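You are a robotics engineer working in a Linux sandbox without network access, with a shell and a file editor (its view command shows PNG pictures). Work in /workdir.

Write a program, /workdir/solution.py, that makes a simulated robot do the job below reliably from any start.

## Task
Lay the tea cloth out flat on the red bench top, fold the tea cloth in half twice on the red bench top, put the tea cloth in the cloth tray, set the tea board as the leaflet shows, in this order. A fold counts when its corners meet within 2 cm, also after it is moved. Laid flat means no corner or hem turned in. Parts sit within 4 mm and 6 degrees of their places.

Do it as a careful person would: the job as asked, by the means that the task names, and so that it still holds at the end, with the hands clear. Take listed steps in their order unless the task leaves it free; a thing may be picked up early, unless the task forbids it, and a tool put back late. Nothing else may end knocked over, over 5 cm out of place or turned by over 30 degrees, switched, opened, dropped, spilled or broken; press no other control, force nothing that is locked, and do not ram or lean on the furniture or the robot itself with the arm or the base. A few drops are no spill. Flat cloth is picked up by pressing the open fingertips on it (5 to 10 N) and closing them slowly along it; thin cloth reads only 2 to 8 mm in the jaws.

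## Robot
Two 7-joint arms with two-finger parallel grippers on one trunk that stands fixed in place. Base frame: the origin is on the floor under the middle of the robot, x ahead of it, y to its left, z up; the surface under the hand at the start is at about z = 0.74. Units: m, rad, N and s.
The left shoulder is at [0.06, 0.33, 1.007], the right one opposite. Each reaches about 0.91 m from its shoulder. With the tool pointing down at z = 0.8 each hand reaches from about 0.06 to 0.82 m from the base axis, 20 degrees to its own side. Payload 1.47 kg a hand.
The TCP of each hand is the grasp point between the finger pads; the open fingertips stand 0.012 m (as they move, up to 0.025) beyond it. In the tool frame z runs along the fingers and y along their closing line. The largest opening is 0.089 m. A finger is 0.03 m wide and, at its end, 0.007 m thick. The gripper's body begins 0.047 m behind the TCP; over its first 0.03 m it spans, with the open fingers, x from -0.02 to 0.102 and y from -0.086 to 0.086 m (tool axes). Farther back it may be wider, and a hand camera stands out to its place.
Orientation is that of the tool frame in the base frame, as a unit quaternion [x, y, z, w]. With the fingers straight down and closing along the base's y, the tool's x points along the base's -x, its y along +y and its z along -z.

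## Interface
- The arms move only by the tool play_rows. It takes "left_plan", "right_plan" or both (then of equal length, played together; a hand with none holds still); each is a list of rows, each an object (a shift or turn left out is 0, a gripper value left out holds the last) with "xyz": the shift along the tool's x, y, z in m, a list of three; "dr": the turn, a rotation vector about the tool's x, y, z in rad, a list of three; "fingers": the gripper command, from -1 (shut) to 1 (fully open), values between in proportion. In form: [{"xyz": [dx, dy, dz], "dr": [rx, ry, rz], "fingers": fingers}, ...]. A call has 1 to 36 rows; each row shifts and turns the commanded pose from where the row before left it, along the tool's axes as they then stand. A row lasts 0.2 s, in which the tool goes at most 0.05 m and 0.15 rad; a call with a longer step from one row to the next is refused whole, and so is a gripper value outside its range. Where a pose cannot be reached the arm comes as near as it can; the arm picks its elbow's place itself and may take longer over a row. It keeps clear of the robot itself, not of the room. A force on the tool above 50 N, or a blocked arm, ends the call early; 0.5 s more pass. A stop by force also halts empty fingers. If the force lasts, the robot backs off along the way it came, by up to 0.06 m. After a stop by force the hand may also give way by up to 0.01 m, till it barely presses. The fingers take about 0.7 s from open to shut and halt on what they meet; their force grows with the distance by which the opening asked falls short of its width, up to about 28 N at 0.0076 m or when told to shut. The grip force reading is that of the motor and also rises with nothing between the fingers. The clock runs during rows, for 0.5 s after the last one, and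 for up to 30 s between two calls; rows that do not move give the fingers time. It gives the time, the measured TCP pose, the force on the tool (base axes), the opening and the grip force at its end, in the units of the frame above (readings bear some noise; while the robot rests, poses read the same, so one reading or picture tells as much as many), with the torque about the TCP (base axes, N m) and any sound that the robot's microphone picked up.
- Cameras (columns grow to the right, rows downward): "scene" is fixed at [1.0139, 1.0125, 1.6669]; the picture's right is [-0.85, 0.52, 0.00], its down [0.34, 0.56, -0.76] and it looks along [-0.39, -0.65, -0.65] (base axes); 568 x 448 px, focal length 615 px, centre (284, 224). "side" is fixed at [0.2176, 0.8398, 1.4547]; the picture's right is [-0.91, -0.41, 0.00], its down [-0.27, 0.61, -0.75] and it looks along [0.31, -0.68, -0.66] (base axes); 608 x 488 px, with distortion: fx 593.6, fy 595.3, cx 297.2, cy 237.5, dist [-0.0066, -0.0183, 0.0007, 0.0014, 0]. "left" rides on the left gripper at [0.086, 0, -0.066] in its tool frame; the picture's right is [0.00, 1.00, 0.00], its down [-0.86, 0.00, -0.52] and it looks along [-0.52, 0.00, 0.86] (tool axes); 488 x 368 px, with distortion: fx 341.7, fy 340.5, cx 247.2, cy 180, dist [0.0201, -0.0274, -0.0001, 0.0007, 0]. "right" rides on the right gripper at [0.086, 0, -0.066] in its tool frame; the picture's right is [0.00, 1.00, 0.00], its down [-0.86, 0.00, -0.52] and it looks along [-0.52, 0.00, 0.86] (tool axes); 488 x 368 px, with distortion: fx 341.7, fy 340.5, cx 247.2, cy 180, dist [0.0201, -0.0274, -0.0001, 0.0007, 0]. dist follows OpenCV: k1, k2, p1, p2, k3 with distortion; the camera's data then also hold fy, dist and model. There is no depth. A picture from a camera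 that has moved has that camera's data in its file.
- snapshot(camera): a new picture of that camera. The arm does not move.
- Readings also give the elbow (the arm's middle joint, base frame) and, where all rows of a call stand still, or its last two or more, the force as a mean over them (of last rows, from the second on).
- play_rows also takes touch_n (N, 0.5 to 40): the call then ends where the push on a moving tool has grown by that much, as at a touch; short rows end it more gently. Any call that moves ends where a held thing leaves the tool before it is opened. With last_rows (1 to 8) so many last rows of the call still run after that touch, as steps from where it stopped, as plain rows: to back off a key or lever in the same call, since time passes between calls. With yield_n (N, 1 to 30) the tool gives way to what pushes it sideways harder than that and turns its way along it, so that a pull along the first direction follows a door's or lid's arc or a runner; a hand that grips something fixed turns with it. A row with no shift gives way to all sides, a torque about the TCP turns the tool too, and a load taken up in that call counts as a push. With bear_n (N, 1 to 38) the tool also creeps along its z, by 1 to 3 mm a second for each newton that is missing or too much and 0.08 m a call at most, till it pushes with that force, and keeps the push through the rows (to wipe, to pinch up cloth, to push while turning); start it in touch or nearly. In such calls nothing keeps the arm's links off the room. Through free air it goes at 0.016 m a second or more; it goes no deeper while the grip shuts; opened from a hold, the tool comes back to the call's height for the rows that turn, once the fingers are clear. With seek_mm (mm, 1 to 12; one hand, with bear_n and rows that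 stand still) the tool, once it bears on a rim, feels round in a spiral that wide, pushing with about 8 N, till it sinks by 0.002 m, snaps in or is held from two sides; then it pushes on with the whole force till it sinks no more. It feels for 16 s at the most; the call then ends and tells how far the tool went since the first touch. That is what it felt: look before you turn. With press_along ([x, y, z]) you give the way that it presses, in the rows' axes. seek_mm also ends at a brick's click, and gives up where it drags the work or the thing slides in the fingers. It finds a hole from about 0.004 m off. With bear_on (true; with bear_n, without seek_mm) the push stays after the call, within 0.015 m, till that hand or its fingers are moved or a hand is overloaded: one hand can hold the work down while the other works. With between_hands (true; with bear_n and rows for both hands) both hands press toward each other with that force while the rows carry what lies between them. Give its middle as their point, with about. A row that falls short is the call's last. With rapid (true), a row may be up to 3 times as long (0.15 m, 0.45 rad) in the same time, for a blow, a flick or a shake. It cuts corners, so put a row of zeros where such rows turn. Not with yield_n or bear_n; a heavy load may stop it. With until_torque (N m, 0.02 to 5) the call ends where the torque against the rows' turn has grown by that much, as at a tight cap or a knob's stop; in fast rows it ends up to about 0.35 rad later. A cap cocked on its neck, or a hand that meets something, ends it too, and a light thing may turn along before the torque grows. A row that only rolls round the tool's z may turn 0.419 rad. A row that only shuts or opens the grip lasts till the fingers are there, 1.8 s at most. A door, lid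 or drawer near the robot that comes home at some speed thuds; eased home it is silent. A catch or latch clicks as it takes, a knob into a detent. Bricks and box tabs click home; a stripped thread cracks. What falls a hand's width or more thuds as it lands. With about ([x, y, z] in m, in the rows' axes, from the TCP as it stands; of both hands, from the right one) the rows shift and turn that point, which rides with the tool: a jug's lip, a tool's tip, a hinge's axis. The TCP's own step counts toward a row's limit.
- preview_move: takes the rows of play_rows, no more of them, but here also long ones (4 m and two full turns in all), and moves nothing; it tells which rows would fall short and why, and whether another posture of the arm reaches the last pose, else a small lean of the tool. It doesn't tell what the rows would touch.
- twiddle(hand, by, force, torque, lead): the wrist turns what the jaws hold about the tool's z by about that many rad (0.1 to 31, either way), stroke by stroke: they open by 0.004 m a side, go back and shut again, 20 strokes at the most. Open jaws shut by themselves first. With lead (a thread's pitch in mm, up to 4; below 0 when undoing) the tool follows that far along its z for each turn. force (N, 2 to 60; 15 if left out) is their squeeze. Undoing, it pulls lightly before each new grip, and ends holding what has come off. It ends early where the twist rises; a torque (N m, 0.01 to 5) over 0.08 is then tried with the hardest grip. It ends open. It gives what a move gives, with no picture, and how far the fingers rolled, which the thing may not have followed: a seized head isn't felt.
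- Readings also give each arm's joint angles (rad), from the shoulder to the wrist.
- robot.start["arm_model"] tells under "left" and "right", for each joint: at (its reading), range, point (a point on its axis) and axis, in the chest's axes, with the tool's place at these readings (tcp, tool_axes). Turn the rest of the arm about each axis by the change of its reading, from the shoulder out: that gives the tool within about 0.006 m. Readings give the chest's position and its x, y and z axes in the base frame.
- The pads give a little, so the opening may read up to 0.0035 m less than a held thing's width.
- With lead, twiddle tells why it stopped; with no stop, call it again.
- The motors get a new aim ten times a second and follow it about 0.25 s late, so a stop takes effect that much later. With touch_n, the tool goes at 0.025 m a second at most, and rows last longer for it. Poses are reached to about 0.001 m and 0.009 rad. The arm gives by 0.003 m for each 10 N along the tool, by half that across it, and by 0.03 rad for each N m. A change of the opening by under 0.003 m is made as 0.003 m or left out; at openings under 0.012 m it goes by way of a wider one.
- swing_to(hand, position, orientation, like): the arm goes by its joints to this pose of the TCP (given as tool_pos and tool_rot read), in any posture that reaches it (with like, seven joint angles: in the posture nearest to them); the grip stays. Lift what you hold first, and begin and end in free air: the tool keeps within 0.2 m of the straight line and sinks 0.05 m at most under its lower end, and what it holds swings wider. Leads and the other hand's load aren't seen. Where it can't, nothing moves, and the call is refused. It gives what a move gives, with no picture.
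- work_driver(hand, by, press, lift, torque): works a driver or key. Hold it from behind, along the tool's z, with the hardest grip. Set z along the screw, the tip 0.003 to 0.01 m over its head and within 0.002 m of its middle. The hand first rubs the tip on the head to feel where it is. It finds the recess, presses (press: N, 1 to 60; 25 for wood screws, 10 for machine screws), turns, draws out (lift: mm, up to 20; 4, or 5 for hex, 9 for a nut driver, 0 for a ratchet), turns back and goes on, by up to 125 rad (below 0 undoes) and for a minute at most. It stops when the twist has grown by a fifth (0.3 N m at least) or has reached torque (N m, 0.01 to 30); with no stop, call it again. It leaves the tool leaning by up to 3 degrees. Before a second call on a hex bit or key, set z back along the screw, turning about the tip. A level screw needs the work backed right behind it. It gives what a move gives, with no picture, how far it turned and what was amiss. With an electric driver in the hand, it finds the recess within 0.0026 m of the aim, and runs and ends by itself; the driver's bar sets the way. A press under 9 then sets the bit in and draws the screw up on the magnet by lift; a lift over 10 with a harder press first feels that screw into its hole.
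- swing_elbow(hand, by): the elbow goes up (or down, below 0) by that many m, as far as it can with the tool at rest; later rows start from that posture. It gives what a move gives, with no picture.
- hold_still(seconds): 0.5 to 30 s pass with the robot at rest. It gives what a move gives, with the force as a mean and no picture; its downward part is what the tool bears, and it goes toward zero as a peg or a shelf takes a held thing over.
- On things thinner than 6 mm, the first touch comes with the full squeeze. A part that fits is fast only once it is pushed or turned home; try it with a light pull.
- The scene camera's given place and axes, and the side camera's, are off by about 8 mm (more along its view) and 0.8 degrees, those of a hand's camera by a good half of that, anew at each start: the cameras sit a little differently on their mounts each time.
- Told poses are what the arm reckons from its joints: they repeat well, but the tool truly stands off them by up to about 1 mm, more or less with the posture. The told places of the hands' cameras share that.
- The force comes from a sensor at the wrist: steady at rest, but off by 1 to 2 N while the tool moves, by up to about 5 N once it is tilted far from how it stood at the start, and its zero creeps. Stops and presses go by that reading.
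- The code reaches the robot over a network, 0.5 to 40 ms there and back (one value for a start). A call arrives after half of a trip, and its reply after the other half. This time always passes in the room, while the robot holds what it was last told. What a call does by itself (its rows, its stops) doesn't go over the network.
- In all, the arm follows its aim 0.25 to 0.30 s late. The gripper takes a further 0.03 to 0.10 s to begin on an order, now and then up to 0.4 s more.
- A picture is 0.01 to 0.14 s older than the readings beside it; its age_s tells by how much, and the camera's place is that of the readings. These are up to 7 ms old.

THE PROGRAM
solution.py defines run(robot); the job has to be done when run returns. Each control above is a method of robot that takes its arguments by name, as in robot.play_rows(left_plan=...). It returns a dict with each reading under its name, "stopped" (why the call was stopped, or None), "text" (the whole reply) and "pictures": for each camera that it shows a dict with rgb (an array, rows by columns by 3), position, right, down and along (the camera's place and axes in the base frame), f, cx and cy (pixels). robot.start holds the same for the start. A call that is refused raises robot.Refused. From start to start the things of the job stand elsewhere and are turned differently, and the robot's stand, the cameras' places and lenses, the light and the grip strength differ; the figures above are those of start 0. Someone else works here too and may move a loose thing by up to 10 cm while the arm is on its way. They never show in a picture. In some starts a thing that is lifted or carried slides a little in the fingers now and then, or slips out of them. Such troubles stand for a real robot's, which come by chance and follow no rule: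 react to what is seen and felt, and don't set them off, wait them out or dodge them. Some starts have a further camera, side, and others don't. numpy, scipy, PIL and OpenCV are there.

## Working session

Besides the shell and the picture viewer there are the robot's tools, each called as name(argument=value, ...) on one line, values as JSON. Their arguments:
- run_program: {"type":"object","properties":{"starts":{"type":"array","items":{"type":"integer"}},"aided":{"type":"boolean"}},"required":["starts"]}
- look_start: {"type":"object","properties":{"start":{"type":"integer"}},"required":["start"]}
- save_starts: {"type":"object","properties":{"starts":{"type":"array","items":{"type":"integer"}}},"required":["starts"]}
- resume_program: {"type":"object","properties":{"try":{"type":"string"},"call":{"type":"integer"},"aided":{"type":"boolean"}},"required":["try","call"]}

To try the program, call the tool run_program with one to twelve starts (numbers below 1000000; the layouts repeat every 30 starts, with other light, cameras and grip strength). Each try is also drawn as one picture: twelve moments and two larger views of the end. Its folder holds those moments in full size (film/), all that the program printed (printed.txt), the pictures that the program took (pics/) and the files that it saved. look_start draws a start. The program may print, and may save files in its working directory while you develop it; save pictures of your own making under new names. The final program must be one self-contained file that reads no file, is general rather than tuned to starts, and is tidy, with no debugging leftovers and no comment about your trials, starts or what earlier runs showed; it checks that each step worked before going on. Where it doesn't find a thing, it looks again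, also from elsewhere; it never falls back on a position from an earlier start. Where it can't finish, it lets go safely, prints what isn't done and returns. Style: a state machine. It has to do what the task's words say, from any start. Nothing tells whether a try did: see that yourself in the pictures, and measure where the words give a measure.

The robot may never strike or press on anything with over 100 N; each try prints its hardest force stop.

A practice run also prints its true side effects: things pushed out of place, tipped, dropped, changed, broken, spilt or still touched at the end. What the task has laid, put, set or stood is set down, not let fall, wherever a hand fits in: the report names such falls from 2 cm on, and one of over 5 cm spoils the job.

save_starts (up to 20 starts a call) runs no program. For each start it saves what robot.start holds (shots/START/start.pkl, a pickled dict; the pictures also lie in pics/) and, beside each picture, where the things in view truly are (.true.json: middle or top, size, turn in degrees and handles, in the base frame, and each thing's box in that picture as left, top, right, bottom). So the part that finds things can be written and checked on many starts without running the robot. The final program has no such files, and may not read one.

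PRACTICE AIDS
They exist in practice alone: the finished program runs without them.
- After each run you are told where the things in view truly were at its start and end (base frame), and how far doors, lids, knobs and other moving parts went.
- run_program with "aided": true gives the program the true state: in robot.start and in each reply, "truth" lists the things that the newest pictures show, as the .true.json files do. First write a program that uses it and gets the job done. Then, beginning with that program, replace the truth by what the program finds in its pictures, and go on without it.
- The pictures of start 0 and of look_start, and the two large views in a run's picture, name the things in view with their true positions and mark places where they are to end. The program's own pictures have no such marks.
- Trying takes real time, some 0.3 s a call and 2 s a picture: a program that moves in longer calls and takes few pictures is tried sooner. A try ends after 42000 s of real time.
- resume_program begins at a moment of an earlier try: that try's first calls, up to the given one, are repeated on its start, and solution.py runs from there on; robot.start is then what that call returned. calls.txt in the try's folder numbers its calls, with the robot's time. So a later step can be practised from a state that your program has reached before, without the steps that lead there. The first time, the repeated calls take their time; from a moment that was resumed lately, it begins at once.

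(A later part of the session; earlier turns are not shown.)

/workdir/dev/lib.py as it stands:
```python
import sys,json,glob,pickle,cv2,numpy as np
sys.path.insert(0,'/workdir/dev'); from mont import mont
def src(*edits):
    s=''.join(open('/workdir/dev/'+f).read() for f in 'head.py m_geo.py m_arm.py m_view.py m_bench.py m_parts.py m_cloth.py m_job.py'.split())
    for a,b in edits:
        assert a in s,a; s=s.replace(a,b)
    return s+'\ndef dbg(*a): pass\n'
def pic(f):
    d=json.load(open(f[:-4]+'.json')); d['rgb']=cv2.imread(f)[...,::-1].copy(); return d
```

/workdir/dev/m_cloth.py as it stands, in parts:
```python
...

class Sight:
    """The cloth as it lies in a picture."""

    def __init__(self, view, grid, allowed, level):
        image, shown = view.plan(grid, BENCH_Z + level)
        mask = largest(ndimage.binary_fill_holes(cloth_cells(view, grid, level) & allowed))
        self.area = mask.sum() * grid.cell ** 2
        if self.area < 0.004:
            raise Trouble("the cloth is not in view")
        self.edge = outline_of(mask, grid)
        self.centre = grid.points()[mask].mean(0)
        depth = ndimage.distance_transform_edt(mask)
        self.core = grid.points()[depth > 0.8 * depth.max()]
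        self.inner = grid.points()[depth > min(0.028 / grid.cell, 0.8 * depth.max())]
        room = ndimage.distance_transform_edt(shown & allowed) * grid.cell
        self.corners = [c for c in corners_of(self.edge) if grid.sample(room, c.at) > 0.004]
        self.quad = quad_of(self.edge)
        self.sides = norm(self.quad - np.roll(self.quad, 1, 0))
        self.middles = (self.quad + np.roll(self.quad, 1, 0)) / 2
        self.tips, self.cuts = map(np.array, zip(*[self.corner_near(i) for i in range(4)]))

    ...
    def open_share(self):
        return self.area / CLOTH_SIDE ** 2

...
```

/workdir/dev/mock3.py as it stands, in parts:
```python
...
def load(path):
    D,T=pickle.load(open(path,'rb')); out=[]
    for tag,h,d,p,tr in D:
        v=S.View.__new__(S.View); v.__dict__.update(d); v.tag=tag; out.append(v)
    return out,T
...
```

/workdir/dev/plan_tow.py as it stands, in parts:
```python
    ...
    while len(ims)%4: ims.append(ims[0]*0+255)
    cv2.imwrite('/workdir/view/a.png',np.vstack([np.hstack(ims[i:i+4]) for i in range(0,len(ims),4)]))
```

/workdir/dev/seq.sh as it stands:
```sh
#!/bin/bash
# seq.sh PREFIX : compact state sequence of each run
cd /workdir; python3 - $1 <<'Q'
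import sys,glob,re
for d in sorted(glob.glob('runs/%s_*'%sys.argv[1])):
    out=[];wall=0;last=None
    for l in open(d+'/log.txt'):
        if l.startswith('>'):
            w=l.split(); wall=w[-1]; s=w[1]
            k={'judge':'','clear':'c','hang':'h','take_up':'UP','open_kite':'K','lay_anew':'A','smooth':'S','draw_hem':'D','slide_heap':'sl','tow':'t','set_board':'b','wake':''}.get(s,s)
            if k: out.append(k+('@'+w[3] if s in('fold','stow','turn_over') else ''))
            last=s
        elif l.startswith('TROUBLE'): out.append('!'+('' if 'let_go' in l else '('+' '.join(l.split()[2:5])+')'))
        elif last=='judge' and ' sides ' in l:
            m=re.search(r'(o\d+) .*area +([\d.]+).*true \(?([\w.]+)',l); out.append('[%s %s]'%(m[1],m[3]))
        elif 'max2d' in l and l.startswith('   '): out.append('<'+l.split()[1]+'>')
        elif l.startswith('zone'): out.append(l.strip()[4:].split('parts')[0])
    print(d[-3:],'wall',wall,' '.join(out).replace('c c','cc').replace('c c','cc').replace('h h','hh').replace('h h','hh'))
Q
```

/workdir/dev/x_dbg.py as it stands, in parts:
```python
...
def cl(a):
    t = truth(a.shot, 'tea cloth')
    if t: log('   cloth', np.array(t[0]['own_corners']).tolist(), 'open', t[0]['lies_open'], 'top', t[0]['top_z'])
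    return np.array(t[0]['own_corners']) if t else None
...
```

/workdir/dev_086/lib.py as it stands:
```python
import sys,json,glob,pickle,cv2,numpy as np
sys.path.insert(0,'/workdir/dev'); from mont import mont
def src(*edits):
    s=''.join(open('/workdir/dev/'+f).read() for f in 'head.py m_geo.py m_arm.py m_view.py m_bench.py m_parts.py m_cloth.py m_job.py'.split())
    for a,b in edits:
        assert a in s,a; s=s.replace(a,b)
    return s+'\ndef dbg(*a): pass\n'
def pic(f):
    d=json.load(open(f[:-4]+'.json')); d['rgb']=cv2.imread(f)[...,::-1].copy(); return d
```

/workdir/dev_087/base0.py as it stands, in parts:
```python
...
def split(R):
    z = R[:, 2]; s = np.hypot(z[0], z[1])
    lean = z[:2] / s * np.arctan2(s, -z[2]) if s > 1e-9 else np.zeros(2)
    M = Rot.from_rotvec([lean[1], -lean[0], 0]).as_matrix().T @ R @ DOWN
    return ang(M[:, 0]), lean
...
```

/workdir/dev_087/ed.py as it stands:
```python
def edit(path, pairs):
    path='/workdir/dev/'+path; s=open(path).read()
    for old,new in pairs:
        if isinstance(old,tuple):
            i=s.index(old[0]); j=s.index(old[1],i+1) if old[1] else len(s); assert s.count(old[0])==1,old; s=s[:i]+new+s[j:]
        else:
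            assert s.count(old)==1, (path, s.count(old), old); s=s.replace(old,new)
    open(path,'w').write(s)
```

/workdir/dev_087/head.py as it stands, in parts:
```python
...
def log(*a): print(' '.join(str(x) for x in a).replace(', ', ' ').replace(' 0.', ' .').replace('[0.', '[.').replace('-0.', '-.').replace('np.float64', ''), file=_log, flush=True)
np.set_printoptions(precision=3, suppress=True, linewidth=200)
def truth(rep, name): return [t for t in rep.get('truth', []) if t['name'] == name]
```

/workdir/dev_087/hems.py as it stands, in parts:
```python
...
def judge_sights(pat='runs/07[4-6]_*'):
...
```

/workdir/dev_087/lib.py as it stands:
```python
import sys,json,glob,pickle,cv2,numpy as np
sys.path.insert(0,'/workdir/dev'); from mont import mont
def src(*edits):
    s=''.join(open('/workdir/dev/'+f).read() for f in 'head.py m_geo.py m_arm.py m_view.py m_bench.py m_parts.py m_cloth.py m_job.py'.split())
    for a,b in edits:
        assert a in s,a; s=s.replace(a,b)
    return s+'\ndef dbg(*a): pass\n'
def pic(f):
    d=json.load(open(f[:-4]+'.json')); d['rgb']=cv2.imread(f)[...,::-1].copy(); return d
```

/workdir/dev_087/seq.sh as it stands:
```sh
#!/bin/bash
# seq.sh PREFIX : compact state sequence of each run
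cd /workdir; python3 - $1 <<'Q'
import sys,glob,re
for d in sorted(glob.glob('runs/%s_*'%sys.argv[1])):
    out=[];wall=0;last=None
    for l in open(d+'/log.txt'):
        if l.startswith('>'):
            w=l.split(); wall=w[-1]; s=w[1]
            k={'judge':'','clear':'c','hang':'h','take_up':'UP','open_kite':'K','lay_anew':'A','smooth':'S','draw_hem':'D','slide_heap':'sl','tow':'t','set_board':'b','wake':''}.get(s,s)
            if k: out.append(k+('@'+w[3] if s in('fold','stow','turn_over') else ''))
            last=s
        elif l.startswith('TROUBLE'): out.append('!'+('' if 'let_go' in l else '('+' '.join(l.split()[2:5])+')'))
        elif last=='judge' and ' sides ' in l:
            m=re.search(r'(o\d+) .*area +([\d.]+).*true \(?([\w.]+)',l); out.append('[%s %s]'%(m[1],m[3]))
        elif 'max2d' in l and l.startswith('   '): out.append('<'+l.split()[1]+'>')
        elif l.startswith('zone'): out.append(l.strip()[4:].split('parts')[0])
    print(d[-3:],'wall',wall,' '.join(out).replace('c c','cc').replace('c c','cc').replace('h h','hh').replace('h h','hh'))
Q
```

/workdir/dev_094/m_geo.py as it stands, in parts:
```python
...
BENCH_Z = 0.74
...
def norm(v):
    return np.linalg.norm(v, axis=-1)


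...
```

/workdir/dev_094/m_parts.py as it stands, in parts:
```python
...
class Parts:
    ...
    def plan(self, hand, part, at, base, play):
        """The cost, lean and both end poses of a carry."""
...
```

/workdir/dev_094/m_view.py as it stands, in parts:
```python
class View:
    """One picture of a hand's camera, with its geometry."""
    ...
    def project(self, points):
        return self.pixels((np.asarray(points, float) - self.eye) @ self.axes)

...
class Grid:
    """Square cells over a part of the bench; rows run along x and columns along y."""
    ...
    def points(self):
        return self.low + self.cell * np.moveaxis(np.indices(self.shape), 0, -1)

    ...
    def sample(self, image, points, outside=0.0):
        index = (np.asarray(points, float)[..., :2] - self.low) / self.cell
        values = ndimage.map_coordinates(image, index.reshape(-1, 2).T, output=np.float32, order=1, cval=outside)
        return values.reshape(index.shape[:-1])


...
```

```bash
cd /workdir; python3 - <<'Q'
import sys,pickle,cv2,numpy as np; sys.path.insert(0,'dev')
from lib import *
exec(src())
ims=[]
def V(d):
    v=View.__new__(View); v.__dict__.update(d); return v
def crop(v,C,r=45):
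    c=v.project(C.mean(0)).astype(int); im=cv2.getRectSubPix(v.rgb[...,::-1].copy(),(2*r,2*r),(float(c[0]),float(c[1]))); k=380/(2*r); im=cv2.resize(im,(380,380),interpolation=cv2.INTER_CUBIC)
    for i,q in enumerate(C):
        p=((v.project(q)-c+r-.5+.5)*k).astype(int); cv2.circle(im,tuple(p.tolist()),2,(0,255,255),-1); cv2.putText(im,str(i),(int(p[0])+3,int(p[1])-3),0,.4,(0,255,255),1)
    return im
out,quad,C=pickle.load(open('runs/076_start220/corner_bench12.pkl','rb'))
for d,t in out: ims.append(crop(V(d),C,70))
for f in ('088_start255/sight04','088_start255/sight05','083_start241/sight20','083_start241/sight21','083_start255/sight12'):
    try: d,low,t=pickle.load(open('runs/%s.pkl'%f,'rb'))
    except Exception as e: print(e); continue
    C=np.array(t[0]['own_corners']); 
    if norm(C-C[0]).max()>.1: C=C[np.argsort(C[:,1])[:2]]
    ims.append(crop(V(d),C,60))
ims+=[cv2.resize(cv2.imread('runs/088_start255/o03.png'),(380,380)),cv2.resize(cv2.imread('runs/083_start241/o19.png'),(380,380))]
while len(ims)%5: ims.append(ims[0]*0)
cv2.imwrite('view/a.png',np.vstack([np.hstack(ims[i:i+5]) for i in range(0,len(ims),5)]))
Q
```

```text
(no output)
```

View /workdir/view/a.png

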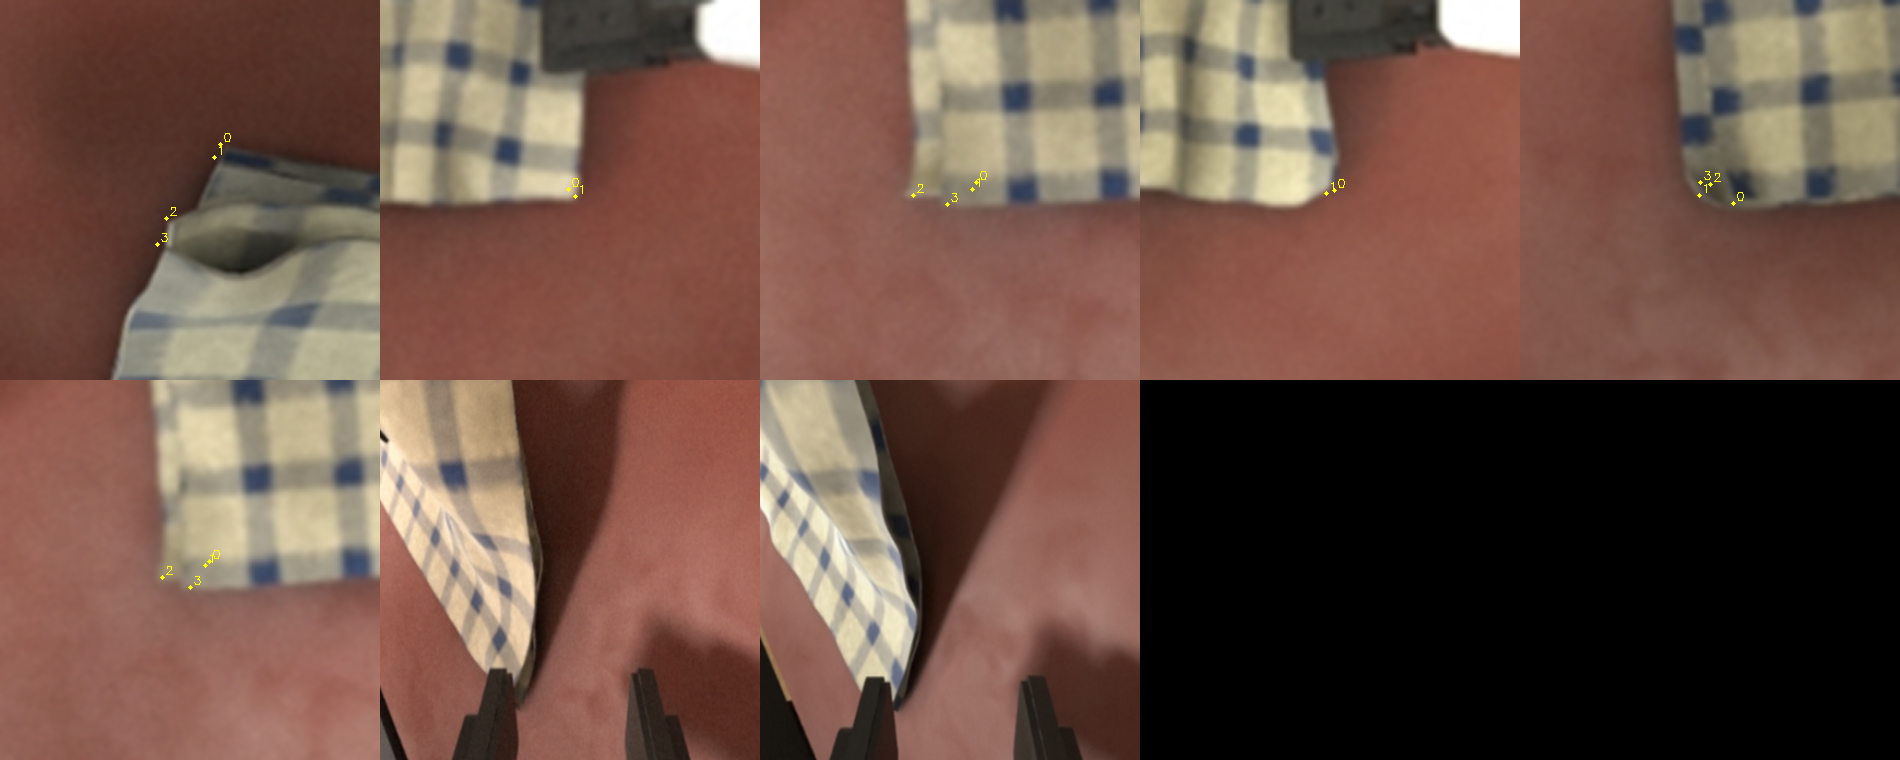

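```bash
cd /workdir; for d in runs/0{76,83,87}_start*; do grep -B1 "^> fold" $d/log.txt | grep sides | sed "s/^/${d: -3}/" | sed 's/array//g' ; done | cut -c1-170; for s in 083_start251 087_start288; do grep -A14 "^> fold" runs/$s/log.txt | grep -v "^ \[" | cut -c1-190 | head -12; done
```

```text
217  o9 sides [292 294 293 295] area 1.001 cuts [3 4 8 7] dent 3 true (0.99 ([293 291 296 295]) ([418 413]))
218  o8 sides [294 293 293 295] area 1.003 cuts [9 2 3 2] dent 2 true (0.99 ([291 294 296 296]) ([419 413]))
220  o8 sides [291 294 295 293] area .999 cuts [6 5 5 3] dent 2 true (0.99 ([297 295 292 294]) ([418 415]))
223  o7 sides [295 287 287 293] area .983 cuts [5 2 2 8] dent 3 true (0.98 ([289 293 296 295]) ([421 409]))
223  o20 sides [288 292 293 290] area .985 cuts [5 2 6 5] dent 3 true (0.98 ([294 295 294 294]) ([421 412]))
224  o7 sides [292 296 293 293] area 1.002 cuts [4 2 6 5] dent 3 true (0.99 ([296 294 296 291]) ([412 420]))
227  o12 sides [291 290 290 292] area .986 cuts [4 2 4 5] dent 3 true (0.98 ([292 294 294 294]) ([421 410]))
241  o17 sides [294 293 289 287] area .981 cuts [10  7  8  8] dent 3 true (0.96 ([283 289 290 287]) ([400 412]))
250  o9 sides [292 292 293 293] area .995 cuts [2 7 2 3] dent 2 true (0.99 ([295 293 292 293]) ([417 413]))
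251  o14 sides [286 288 292 295] area .979 cuts [6 3 4 2] dent 3 true (0.97 ([294 290 286 296]) ([412 412]))
255  o8 sides [293 295 295 295] area 1.009 cuts [5 3 7 6] dent 3 true (1.0 ([296 297 296 294]) ([417 418]))
261  o5 sides [295 288 288 294] area .986 cuts [0 4 6 4] dent 6 true (0.98 ([295 294 287 297]) ([412 417]))
270  o17 sides [290 290 293 291] area .986 cuts [4 5 7 2] dent 3 true (0.98 ([294 294 294 294]) ([420 412]))
273  o8 sides [285 295 292 288] area .980 cuts [6 7 4 4] dent 3 true (0.97 ([293 286 288 294]) ([419 401]))
276  o7 sides [293 289 294 296] area .999 cuts [4 5 4 2] dent 3 true (0.99 ([298 293 296 291]) ([414 419]))
278  o6 sides [294 295 294 294] area 1.009 cuts [5 1 6 1] dent 2 true (1.0 ([295 293 295 296]) ([418 417]))
283  o6 sides [293 294 294 295] area 1.006 cuts [5 4 4 2] dent 2 true (1.0 ([298 293 295 296]) ([417 419]))
284  o13 sides [288 294 293 291] area .986 cuts [8 3 1 5] dent 4 true (0.97 ([294 289 284 287]) ([408 408]))
288  o17 sides [291 287 291 289] area .975 cuts [5 3 6 4] dent 4 true (0.97 ([294 292 294 290]) ([419 408]))
290  o8 sides [294 292 293 294] area 1.001 cuts [6 5 3 2] dent 3 true (0.99 ([298 292 292 295]) ([419 412]))
> fold call 499 t 971.4 wall 3339
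   held | l [.544 .094 .746] w0.0025 | r [ .536 -.174  .746] w0.0025 
  o15 sides [147 298 149 287] area .501 cuts [3 2 4 3] dent 9 true (0.49 array([  7 292  12 298]) array([295 295]))
loose [[ .355 -.2  ]
   ridge | l [ .464 -.115  .765] w0.0025 
raised max2d 297 max3d 297 [[-12 146 6] [10 -146 10] [9 -148 1] [-8 148 1]] top .828
   side | r [ .439 -.173  .761] w0.0025 
  o17 sides [146 272 148 283] area .471 cuts [ 4 14  6  1] dent 18 true (0.46 array([  7 262  22 286]) array([283 266]))
loose [[ .367 -.208]
chord .068 depth .033 length .293
straighten left [ .023 -.166 -.579]
> fold call 429 t 888.8 wall 1793
   held | l [.569 .088 .746] w0.0024 | r [ .575 -.178  .745] w0.0024 
  o18 sides [150 301 150 286] area .507 cuts [5 3 8 5] dent 5 true (0.5 array([  5 278  28 296]) array([300 275]))
loose [[ .405 -.205]
   ridge | l [ .514 -.12   .765] w0.0024 
raised max2d 301 max3d 301 [[7 -146 1] [3 135 1] [-15 154 1] [6 -142 3]] top .829
   side | r [ .488 -.177  .762] w0.0024 
  o20 sides [149 281 145 292] area .482 cuts [ 4 13  9  3] dent 22 true (0.48 array([  9 273  23 282]) array([291 265]))
loose [[ .426 -.208]
chord .060 depth .026 length .291
held max2d 28 max3d 32 [[-10 -3 18] [16 -9 1] [1 10 2] [-9 4 16]] top .786
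```

```bash
cd /workdir; dev/seq.sh 087 | cut -c1-700; grep "^>" runs/087_start287/log.txt | head -16 | tr '\n' ' '; git -C /workdir status 2>/dev/null | head -1; grep -n "def turn_over" -A22 dev_086/m_cloth.py
```

```text
270 wall 2740  [.52 .  ] near .32 far .8  cc !(grip on the) survey ccccc [o1 0.29] sl [o2 0.32] D [o3 0.48] A [o4 0.78] t [o5 0.88] S [o6 0.34] sl [o7 0.37] D [o8 0.43] A [o9 0.64] t [o10 0.69] t [o11 0.71] t [o12 0.71] t [o13 0.71] A [o14 0.93] S [o15 0.92] t [o16 0.95] S [o17 0.98] fold@451 !(short side was) [o22 0.31] sl [o23 0.32] D [o24 0.35] sl [o25 0.34] D [o26 0.35] A
273 wall 3430  [ .465 -.14 ] near .28 far .655  cccccccc [o1 0.21] sl [o2 0.25] D [o3 0.44] A [o4 0.41] D [o5 0.49] D [o6 0.54] A [o7 0.93] S [o8 0.97] fold@299 <12> stow@342 <12> !(left hand fell) survey c [o14 0.19] sl [o15 0.19] D [o16 0.22] D [o17 0.31] D [o18 0.31] D [o19 0.31] UP hhhhhh
274 wall 2397  [ .48  -.135] near .225 far .745  cc !(grip on the) survey cccccc [o1 0.27] D [o2 0.39] A [o3 0.73] t [o4 0.88] S [o5 0.9] S [o6 0.95] S [o7 0.92] t [o8 0.94] S [o9 0.86] t [o10 0.91] t [o11 0.94] S [o12 0.97] t [o13 0.97] t [o14 0.97] S [o15 0.94] A [o16 0.93] S [o17 0.96] t [o18 0.97] t [o19 0.97] S [o20 0.93] UP hh
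276 wall 2405  [ .575 -.03 ] near .375 far .82  cccccc !(grip on the) survey ccc [o1 0.26] sl [o2 0.3] D [o3 0.47] A [o4 0.74] A [o5 0.86] S [o6 0.95] S [o7 0.99] fold@342 <9> stow@387 <9> judge_tray <12> survey b b !(move was stopped:) survey b b b b b !(caddy does not) survey b
278 wall 3348  [ .46 -.02] near .225 far .72  cc !(move was stopped:) survey ccc [o1 0.21] D [o2 0.41] D [o3 0.55] A [o4 0.92] S [o5 0.96] S [o6 1.0] fold@262 <10> stow@305 <10> judge_tray UP hhh K K [o17 0.72] t [o18 0.76] t [o19 0.79] t [o20 0.78] t [o21 0.77] t [o22 0.79] S [o23 0.8] S [o24 0.79] A
279 wall 4332  [ .52  -.055] near .32 far .76  ccccccc [o1 0.2] D [o2 0.33] A [o3 0.41] A [o4 0.44] A [o5 0.37] D [o6 0.42] A [o7 0.41] sl [o8 0.45] D [o9 0.46] UP hh K K K K !(cloth does not) [o14 0.42] sl [o15 0.44] D [o16 0.44] D [o17 0.42] UP hh K K K [o24 0.4] D
283 wall 2212  [.48  .025] near .28 far .7  ccccccccc [o1 0.24] sl [o2 0.29] D [o3 0.49] A [o4 0.89] S [o5 0.95] S [o6 1.0] fold@286 <19> stow@331 <19> judge_tray <22> survey b b b b b b b b b b b b b
284 wall 3449  [.48 .  ] near .275 far .755  ccccccc [o1 0.22] sl [o2 0.24] D [o3 0.43] A [o4 0.34] D [o5 0.35] D [o6 0.35] UP hh K K [o10 0.48] A [o11 0.55] A [o12 0.9] S [o13 0.97] fold@415 <15> stow@460 <15> judge_tray <32> survey b b b b b b b
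286 wall 2831  [ .525 -.045] near .325 far .785  cccccccc [o1 0.26] sl [o2 0.31] D [o3 0.43] A [o4 0.42] D [o5 0.42] D [o6 0.42] UP hh K [o9 0.4] sl [o10 0.58] D [o11 0.59] A [o12 0.51] D [o13 0.7] t [o14 0.83] S [o15 0.87] S [o16 0.9] sl [o17 0.83] t [o18 0.87] S [o19 0.54] sl [o20 0.75] A [o21 0.78] t [o22 0.89] t [o23 0.93] S
287 wall 2173  [.52 .  ] near .32 far .76  ccccc [o1 0.25] sl [o2 0.28] D [o3 0.46] A [o4 0.78] t [o5 0.89] S [o6 0.98] S [o7 0.98] fold@234 <11> stow@280 <11> judge_tray <38> survey b b b b b b b b b b b b b b b
288 wall 2604  [ .545 -.055] near .375 far .84  ccccccc [o1 0.24] sl [o2 0.26] D [o3 0.41] A [o4 0.71] t [o5 0.9] S [o6 0.35] sl [o7 0.64] A [o8 0.72] t [o9 0.71] t [o10 0.78] t [o11 0.78] t [o12 0.78] A [o13 0.9] S [o14 0.85] S [o15 0.75] sl [o16 0.94] S [o17 0.97] fold@429 <31> stow@474 <31> judge_tray <22> survey b b b b
290 wall 2179  [.52 .01] near .32 far .725  cccccccc [o1 0.24] sl [o2 0.31] D [o3 0.48] A [o4 0.83] S [o5 0.92] S [o6 0.9] t [o7 0.96] S [o8 0.99] fold@300 <8> stow@344 <8> judge_tray <11> survey b b b b b b b b b b b b b
> wake call 0 t .0 wall 0 > clear call 60 t 77.4 wall 103 > clear call 76 t 102.8 wall 135 > clear call 92 t 127.3 wall 167 > clear call 110 t 163.1 wall 219 > clear call 127 t 198.0 wall 267 > judge call 128 t 199.8 wall 269 > slide_heap call 132 t 209.4 wall 278 > judge call 139 t 227.2 wall 369 > draw_hem call 143 t 236.8 wall 378 > judge call 154 t 265.6 wall 437 > lay_anew call 158 t 275.1 wall 445 > judge call 174 t 316.4 wall 624 > tow call 178 t 326.0 wall 632 > judge call 185 t 342.5 wall 677 > smooth call 189 t 352.0 wall 685 564:    def turn_over(self, sight):
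565-        """Takes the far hem and lays the cloth toward the robot, so that a corner that was turned under comes on top."""
566-        far = np.argmax(sight.middles[:, 0])
567-        self.pinch(self.hem_grips((sight.quad[far], sight.quad[far - 1]), sight.centre, 0.015)[1], PLEAT)
568-        self.lay_pair(1, 0.285, norm(self.arms.tip("left") - self.arms.tip("right")) + 0.03, tilt=0.65)
569-        self.arms.grip(HANDS, 0.025)
570-        self.arms.shift(HANDS, [-0.03, 0, 0.03], step=0.02, rapid=False)
571-        self.retire(HANDS)
572-
573-    def pull_apart(self, tips, cuts):
574-        """Presses near two opposite corners and draws them apart. If one is blunt, that hand goes on,
575-        just clear of the cloth, and turns out the flap that may lie on top."""
576-        arms = self.arms
577-        insets = 0.035 + 2 * np.maximum(cuts - 0.005, 0)
578-        options = []
579-        for order in ((0, 1), (1, 0)):
580-            ends = dict(zip(HANDS, order))
581-            outward = {hand: unit(tips[end] - tips[1 - end]) for hand, end in ends.items()}
582-            places = {hand: tips[end] - insets[end] * outward[hand] for hand, end in ends.items()}
583-            yaws = {hand: self.grip_yaw(hand, places[hand], outward[hand]) for hand in HANDS}
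584-            options.append((self.strain(places, yaws) - outward["left"][1], ends, outward, places, yaws))
585-        _, ends, outward, places, yaws = min(options, key=lambda option: option[0])
586-        arms.move({hand: [tips_at(hand, places[hand], z, yaws[hand]) for z in (0.1, 0.025)] for hand in HANDS}, width=0.014)
```

```bash
cd /workdir; cat > dev/flat.py <<'Q'
import sys; sys.path.insert(0,'/workdir/dev')
from lib import *
exec(src())
ims=[]
for a in sys.argv[2:]:
    r,n=a.split(':'); p,s=r.split('.')
    for k in n.split(','):
        d,low,t=pickle.load(open('/workdir/runs/%s_start%s/sight%02d.pkl'%(p,s,int(k)),'rb')); v=View.__new__(View); v.__dict__.update(d)
        C=np.array(t[0]['own_corners']); c=np.array(t[0]['centre'][:2]); G=Grid(c-.19,c+.19,.0008); im=v.plan(G,BENCH_Z+.002)[0][::-1,::-1,::-1].copy()
        for i,q in enumerate(C):
            px=tuple(np.round(np.array(G.shape)-1-(q[:2]-G.low)/G.cell).astype(int)[::-1].tolist()); cv2.circle(im,px,2,(0,255,255),-1); cv2.putText(im,'%d'%(1000*(q[2]-.74)),(px[0]+4,px[1]-4),0,.45,(0,255,255),1)
        cv2.putText(im,'%s o%s %.2f top %d'%(s,k,t[0]['lies_open'],1000*(t[0]['top_z']-.74)),(100,16),0,.55,(255,255,255),1); ims.append(im[:475,:475])
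n=int(sys.argv[1])
while len(ims)%n: ims.append(ims[0]*0)
cv2.imwrite('/workdir/view/a.png',np.vstack([np.hstack(ims[i:i+n]) for i in range(0,len(ims),n)]))
Q
python3 dev/flat.py 4 083.251:14 087.288:17 083.241:17 087.273:8 087.284:13 087.287:7 076.223:7 087.278:6
```

```text
(no output)
```

View /workdir/view/a.png

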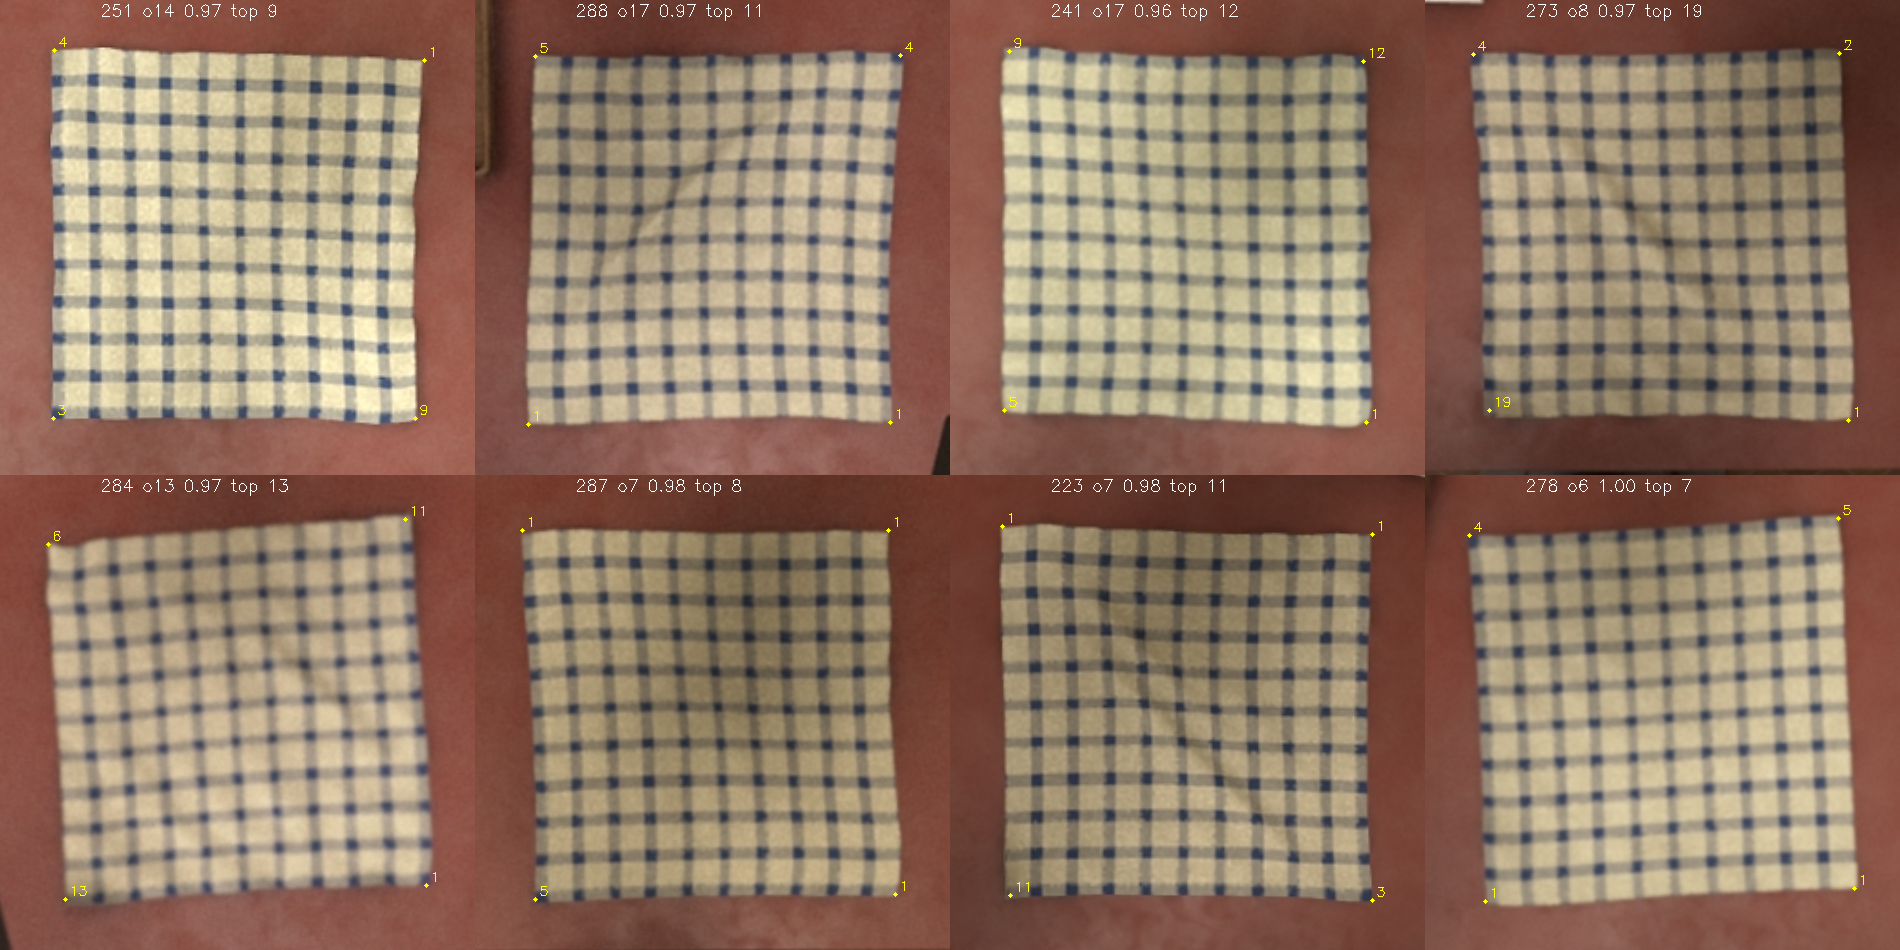

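```bash
cd /workdir; cat dev/hems.py; grep -h "^pairs" runs/08[37]_start*/log.txt | head -60 | tr -d "'" | tr '\n' ';' | cut -c1-2500
```

```text
import sys,re; sys.path.insert(0,'/workdir/dev'); from lib import *
exec(src())
def judge_sights(pat='runs/07[4-6]_*'):
    for d in sorted(glob.glob(pat)):
        last=None; st=sorted(glob.glob(d+'/state*.pkl'),key=lambda f:float(f.split('state')[-1][:-4]))
        if not os.path.exists(d+'/log.txt') or len(st)<2: continue
        B=pickle.load(open(st[-1],'rb'))[4]
        for l in open(d+'/log.txt'):
            if l.startswith('>'): last=l.split()[1]
            m=re.match(r'\s+o(\d+) sides',l)
            if m and last=='judge' and os.path.exists(d+'/sight%02d.pkl'%int(m[1])): yield d,int(m[1]),B
def load(d,k,B):
    D,low,t=pickle.load(open(d+'/sight%02d.pkl'%k,'rb'))
    v=View.__new__(View); v.__dict__.update(D); G=Grid(low,low+.6,.0015)
    b=Bench(None); b.__dict__.update({k:(Box(*x[1:]) if isinstance(x,tuple) and x[0]=='Box' else x) for k,x in B.items()})
    b.loose=[Part([k for k in KINDS if k.name==x[1]][0],*x[2:]) for x in B['loose']]
    return v,G,Sight(v,G,b.open_cells(G),.002),(t[0] if t else None)
pairs [[0/47 2/2] [3/35 0/3] [3/35 0/47]];pairs [[0/31 3/3]];pairs [[2/3 3/5]];pairs [[3/4 2/5]];pairs [[1/74 2/2] [3/14 1/74] [2/2 3/14]];pairs [[1/104 2/38]];pairs [[0/3 1/16]];pairs [[0/2 2/4]];pairs [[2/5 0/4]];pairs [[0/3 2/41]];pairs [[0/2 2/35]];pairs [[0/2 2/38]];pairs [[2/1 3/30] [3/30 0/6] [0/55 2/1] [3/30 0/55]];pairs [[2/4 1/2]];pairs [[1/3 0/1]];pairs [[1/5 0/2]];pairs [[3/29 0/3] [3/29 0/3] [3/29 0/48] [0/48 2/0]];pairs [[0/1 3/29]];pairs [[1/1 2/0]];pairs [[3/3 0/2] [3/3 0/2] [0/48 2/1] [3/3 0/48]];pairs [[0/2 1/2]];pairs [[0/41 1/51] [0/1 1/51] [1/51 0/1]];pairs [[3/1 1/31] [0/38 2/76] [2/1 3/1]];pairs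 [[1/29 2/2]];pairs [[1/25 2/2]];pairs [[3/3 2/1]];pairs [[2/59 0/50] [1/43 2/59] [2/59 3/22]];pairs [[3/28 0/46] [2/46 3/28] [0/46 1/66]];pairs [[0/53 1/51]];pairs [[2/4 1/3]];pairs [[3/7 2/5] [0/5 3/7]];pairs [[3/3 0/1] [3/3 0/1] [0/45 2/2] [0/1 2/2]];pairs [[3/52 2/2] [3/68 2/2] [2/2 1/51]];pairs [[1/93 2/0] [2/0 1/10] [1/93 3/53]];pairs [[2/2 1/2] [1/97 3/74] [1/2 3/74]];pairs [[0/1 1/1]];pairs [[2/1 3/1] [3/1 0/2] [3/1 0/53] [0/53 2/1]];pairs [[3/34 2/0] [2/0 3/34] [0/41 3/34]];pairs [[0/1 2/3]];pairs [[0/2 2/3]];pairs [[0/1 2/3]];pairs [[1/26 0/4]];pairs [[2/1 3/1] [3/1 0/3] [0/47 2/1] [3/1 0/47]];pairs [[3/2 2/1]];pairs [[3/2 2/2]];pairs [[3/3 2/2]];pairs [[0/5 2/2]];pairs [[0/81 2/3]];pairs [[0/65 2/8]];pairs [[0/66 2/4]];pairs [[2/2 3/27] [3/27 0/54] [0/54 2/2]];pairs [[1/102 2/39]];pairs [[3/86 0/2] [2/31 0/2] [1/97 3/86]];pairs [[2/104 3/87]];pairs [[0/46 2/2] [3/30 0/46] [2/2 3/30]];pairs [[3/2 0/59] [3/2 0/3] [2/4 3/2]];pairs [[2/3 3/1]];pairs [[2/2 3/77] [3/77 0/5] [0/5 3/77]];pairs [[3/78 3/144] [0/1 3/78] [3/78 0/1]];pairs [[2/1 3/81] [3/81 3/164] [3/2 3/164]];
```

```bash
cd /workdir/dev; cat > /tmp/e.py <<'Q'
from ed import edit
edit('m_cloth.py',[('''class Sight:
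''','''def grain_along(edge, light, mask, grid):
    """For each point of an outline, whether the check runs along it (1), as at a hem, or on the bias (-1)."""
    dx, dy = np.gradient(cv2.GaussianBlur(light, (0, 0), 1.0))
    slope = (dx + 1j * dy) * ndimage.binary_erosion(mask, iterations=3)
    weave = slope ** 4 / (abs(slope) ** 2 + 1e-9)
    real, imaginary, strength = (grid.sample(ndimage.gaussian_filter(layer, 0.01 / grid.cell), edge)
                                 for layer in (weave.real, weave.imag, abs(weave)))
    ways = (np.roll(edge, -5, 0) - np.roll(edge, 5, 0)) @ [1, 1j]
    return ((real + 1j * imaginary) * (abs(ways) / ways) ** 4).real / (strength + 1e-9)


class Sight:
'''),('''        self.centre = grid.points()[mask].mean(0)
''','''        self.grain = grain_along(self.edge, np.log(image[..., 0] + np.float32(10)), mask, grid)
        self.centre = grid.points()[mask].mean(0)
''')])
Q
PYTHONPATH=. python3 /tmp/e.py; cd ..; cat > dev/pairs.py <<'Q'
import sys; sys.path.insert(0,'/workdir/dev')
from hems import *
D=[]; ims=[]
for pat in ('runs/07[4-9]_*','runs/08[0-7]_*'):
  for d,k,B in judge_sights(pat):
    try: v,G,s,t=load(d,k,B)
    except Exception as e: continue
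    if t is None or s.open_share()>.8: continue
    D.append((d[5:],k,s.edge,s.grain,[(c.at,[tuple(h) for h in c.hems],c.skew,c.index) for c in s.corners],s.open_share(),np.array(t['own_corners']),s.centre))
    if '087' in d and len(ims)<32 and k<=3:
        g=Grid(s.centre-.17,s.centre+.17,.0015); im=v.plan(g,BENCH_Z+.002)[0][::-1,::-1,::-1].copy()
        px=lambda p:tuple(np.round(np.array(g.shape)-1-(p[:2]-g.low)/g.cell).astype(int)[::-1].tolist())
        for p,a in zip(s.edge,s.grain): cv2.circle(im,px(p),1,(255*(a<0)*min(-2*a,1),255*(a>0)*min(2*a,1),0),-1)
        for i,q in enumerate(t['own_corners']): cv2.putText(im,str(i),px(np.array(q)),0,.5,(0,255,255),1)
        cv2.putText(im,'%s o%d'%(d[-3:],k),(2,12),0,.45,(255,255,255),1); ims.append(im[:226,:226])
pickle.dump(D,open('/tmp/pairs.pkl','wb')); print(len(D))
while len(ims)%8: ims.append(ims[0]*0)
cv2.imwrite('/workdir/view/a.png',np.vstack([np.hstack(ims[i:i+8]) for i in range(0,len(ims),8)]))
Q
time python3 dev/pairs.py
```

```text
Traceback (most recent call last):
  File "/workdir/dev/pairs.py", line 13, in <module>
    for p,a in zip(s.edge,s.grain): cv2.circle(im,px(p),1,(255*(a<0)*min(-2*a,1),255*(a>0)*min(2*a,1),0),-1)
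                                    ~~~~~~~~~~^^^^^^^^^^^^^^^^^^^^^^^^^^^^^^^^^^^^^^^^^^^^^^^^^^^^^^^^^^^^^^
cv2.error: OpenCV(4.12.0) :-1: error: (-5:Bad argument) in function 'circle'
> Overload resolution failed:
>  - Scalar value for argument 'color' is not numeric
>  - Scalar value for argument 'color' is not numeric


real	0m58.815s
user	0m45.459s
sys	0m12.255s
```

View /workdir/view/a.png

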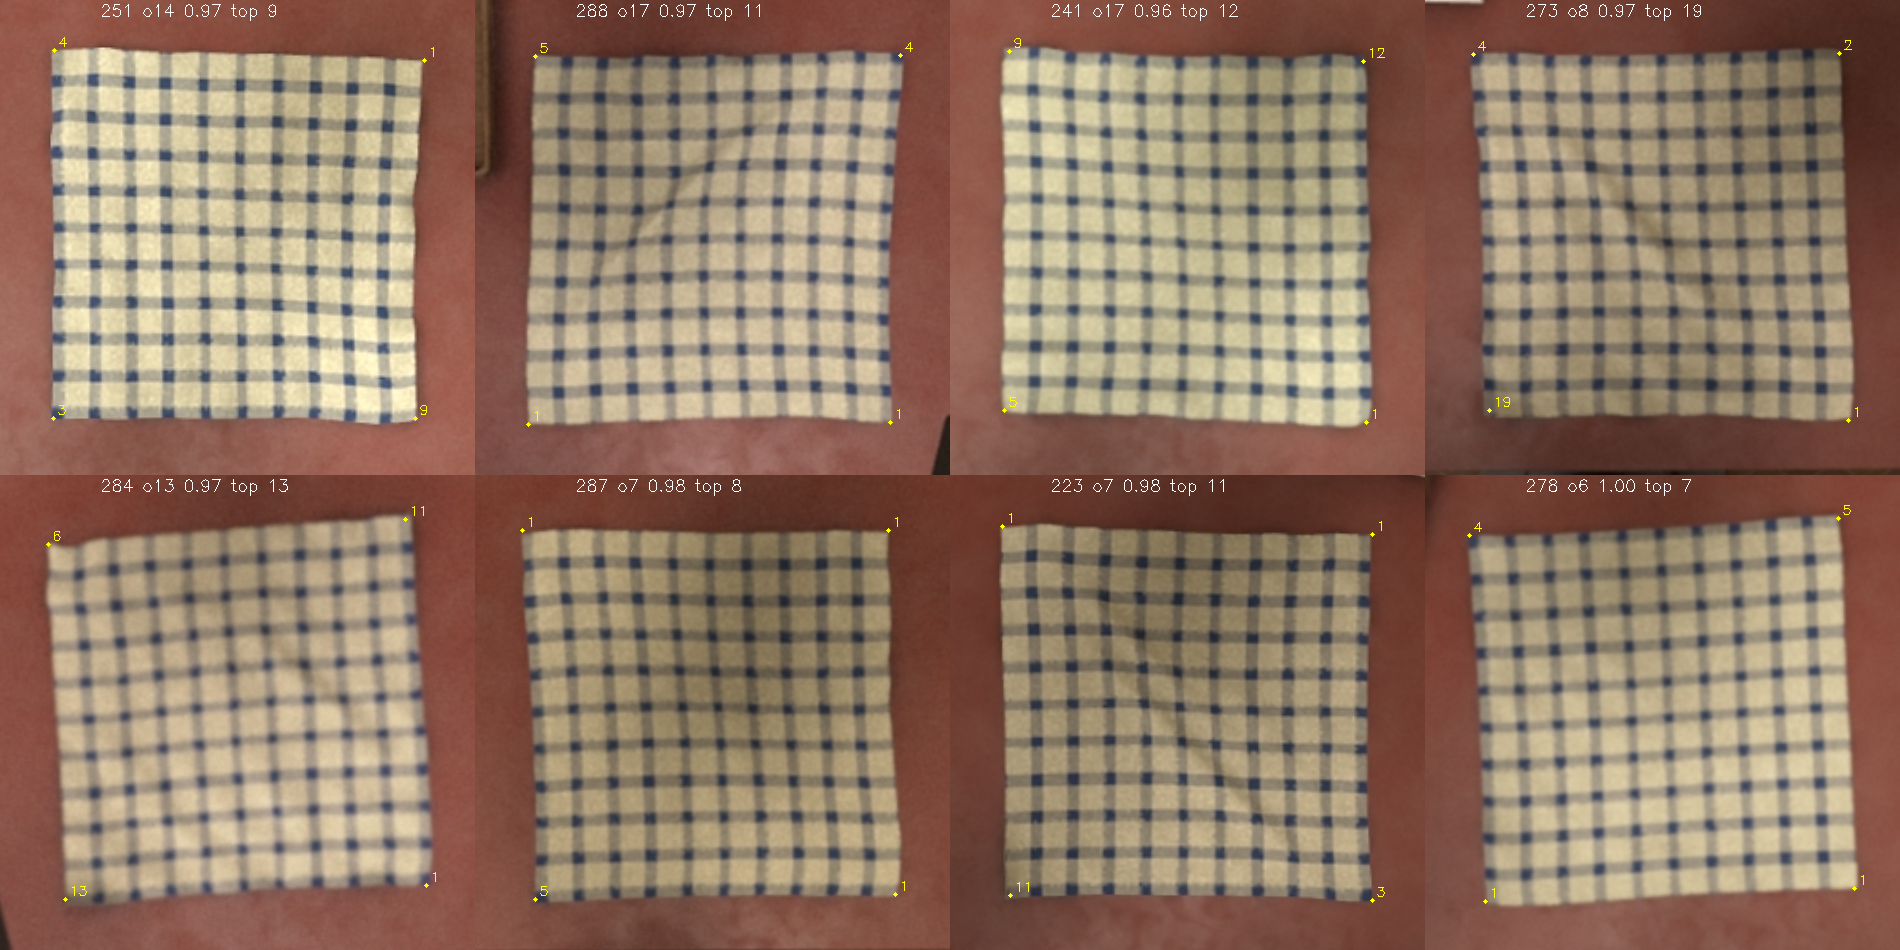

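```bash
cd /workdir; sed -i 's/(255\*(a<0)\*min(-2\*a,1),255\*(a>0)\*min(2\*a,1),0)/(float(255*np.clip(-2*a,0,1)),float(255*np.clip(2*a,0,1)),0)/' dev/pairs.py; python3 dev/pairs.py
```

```text
292
```

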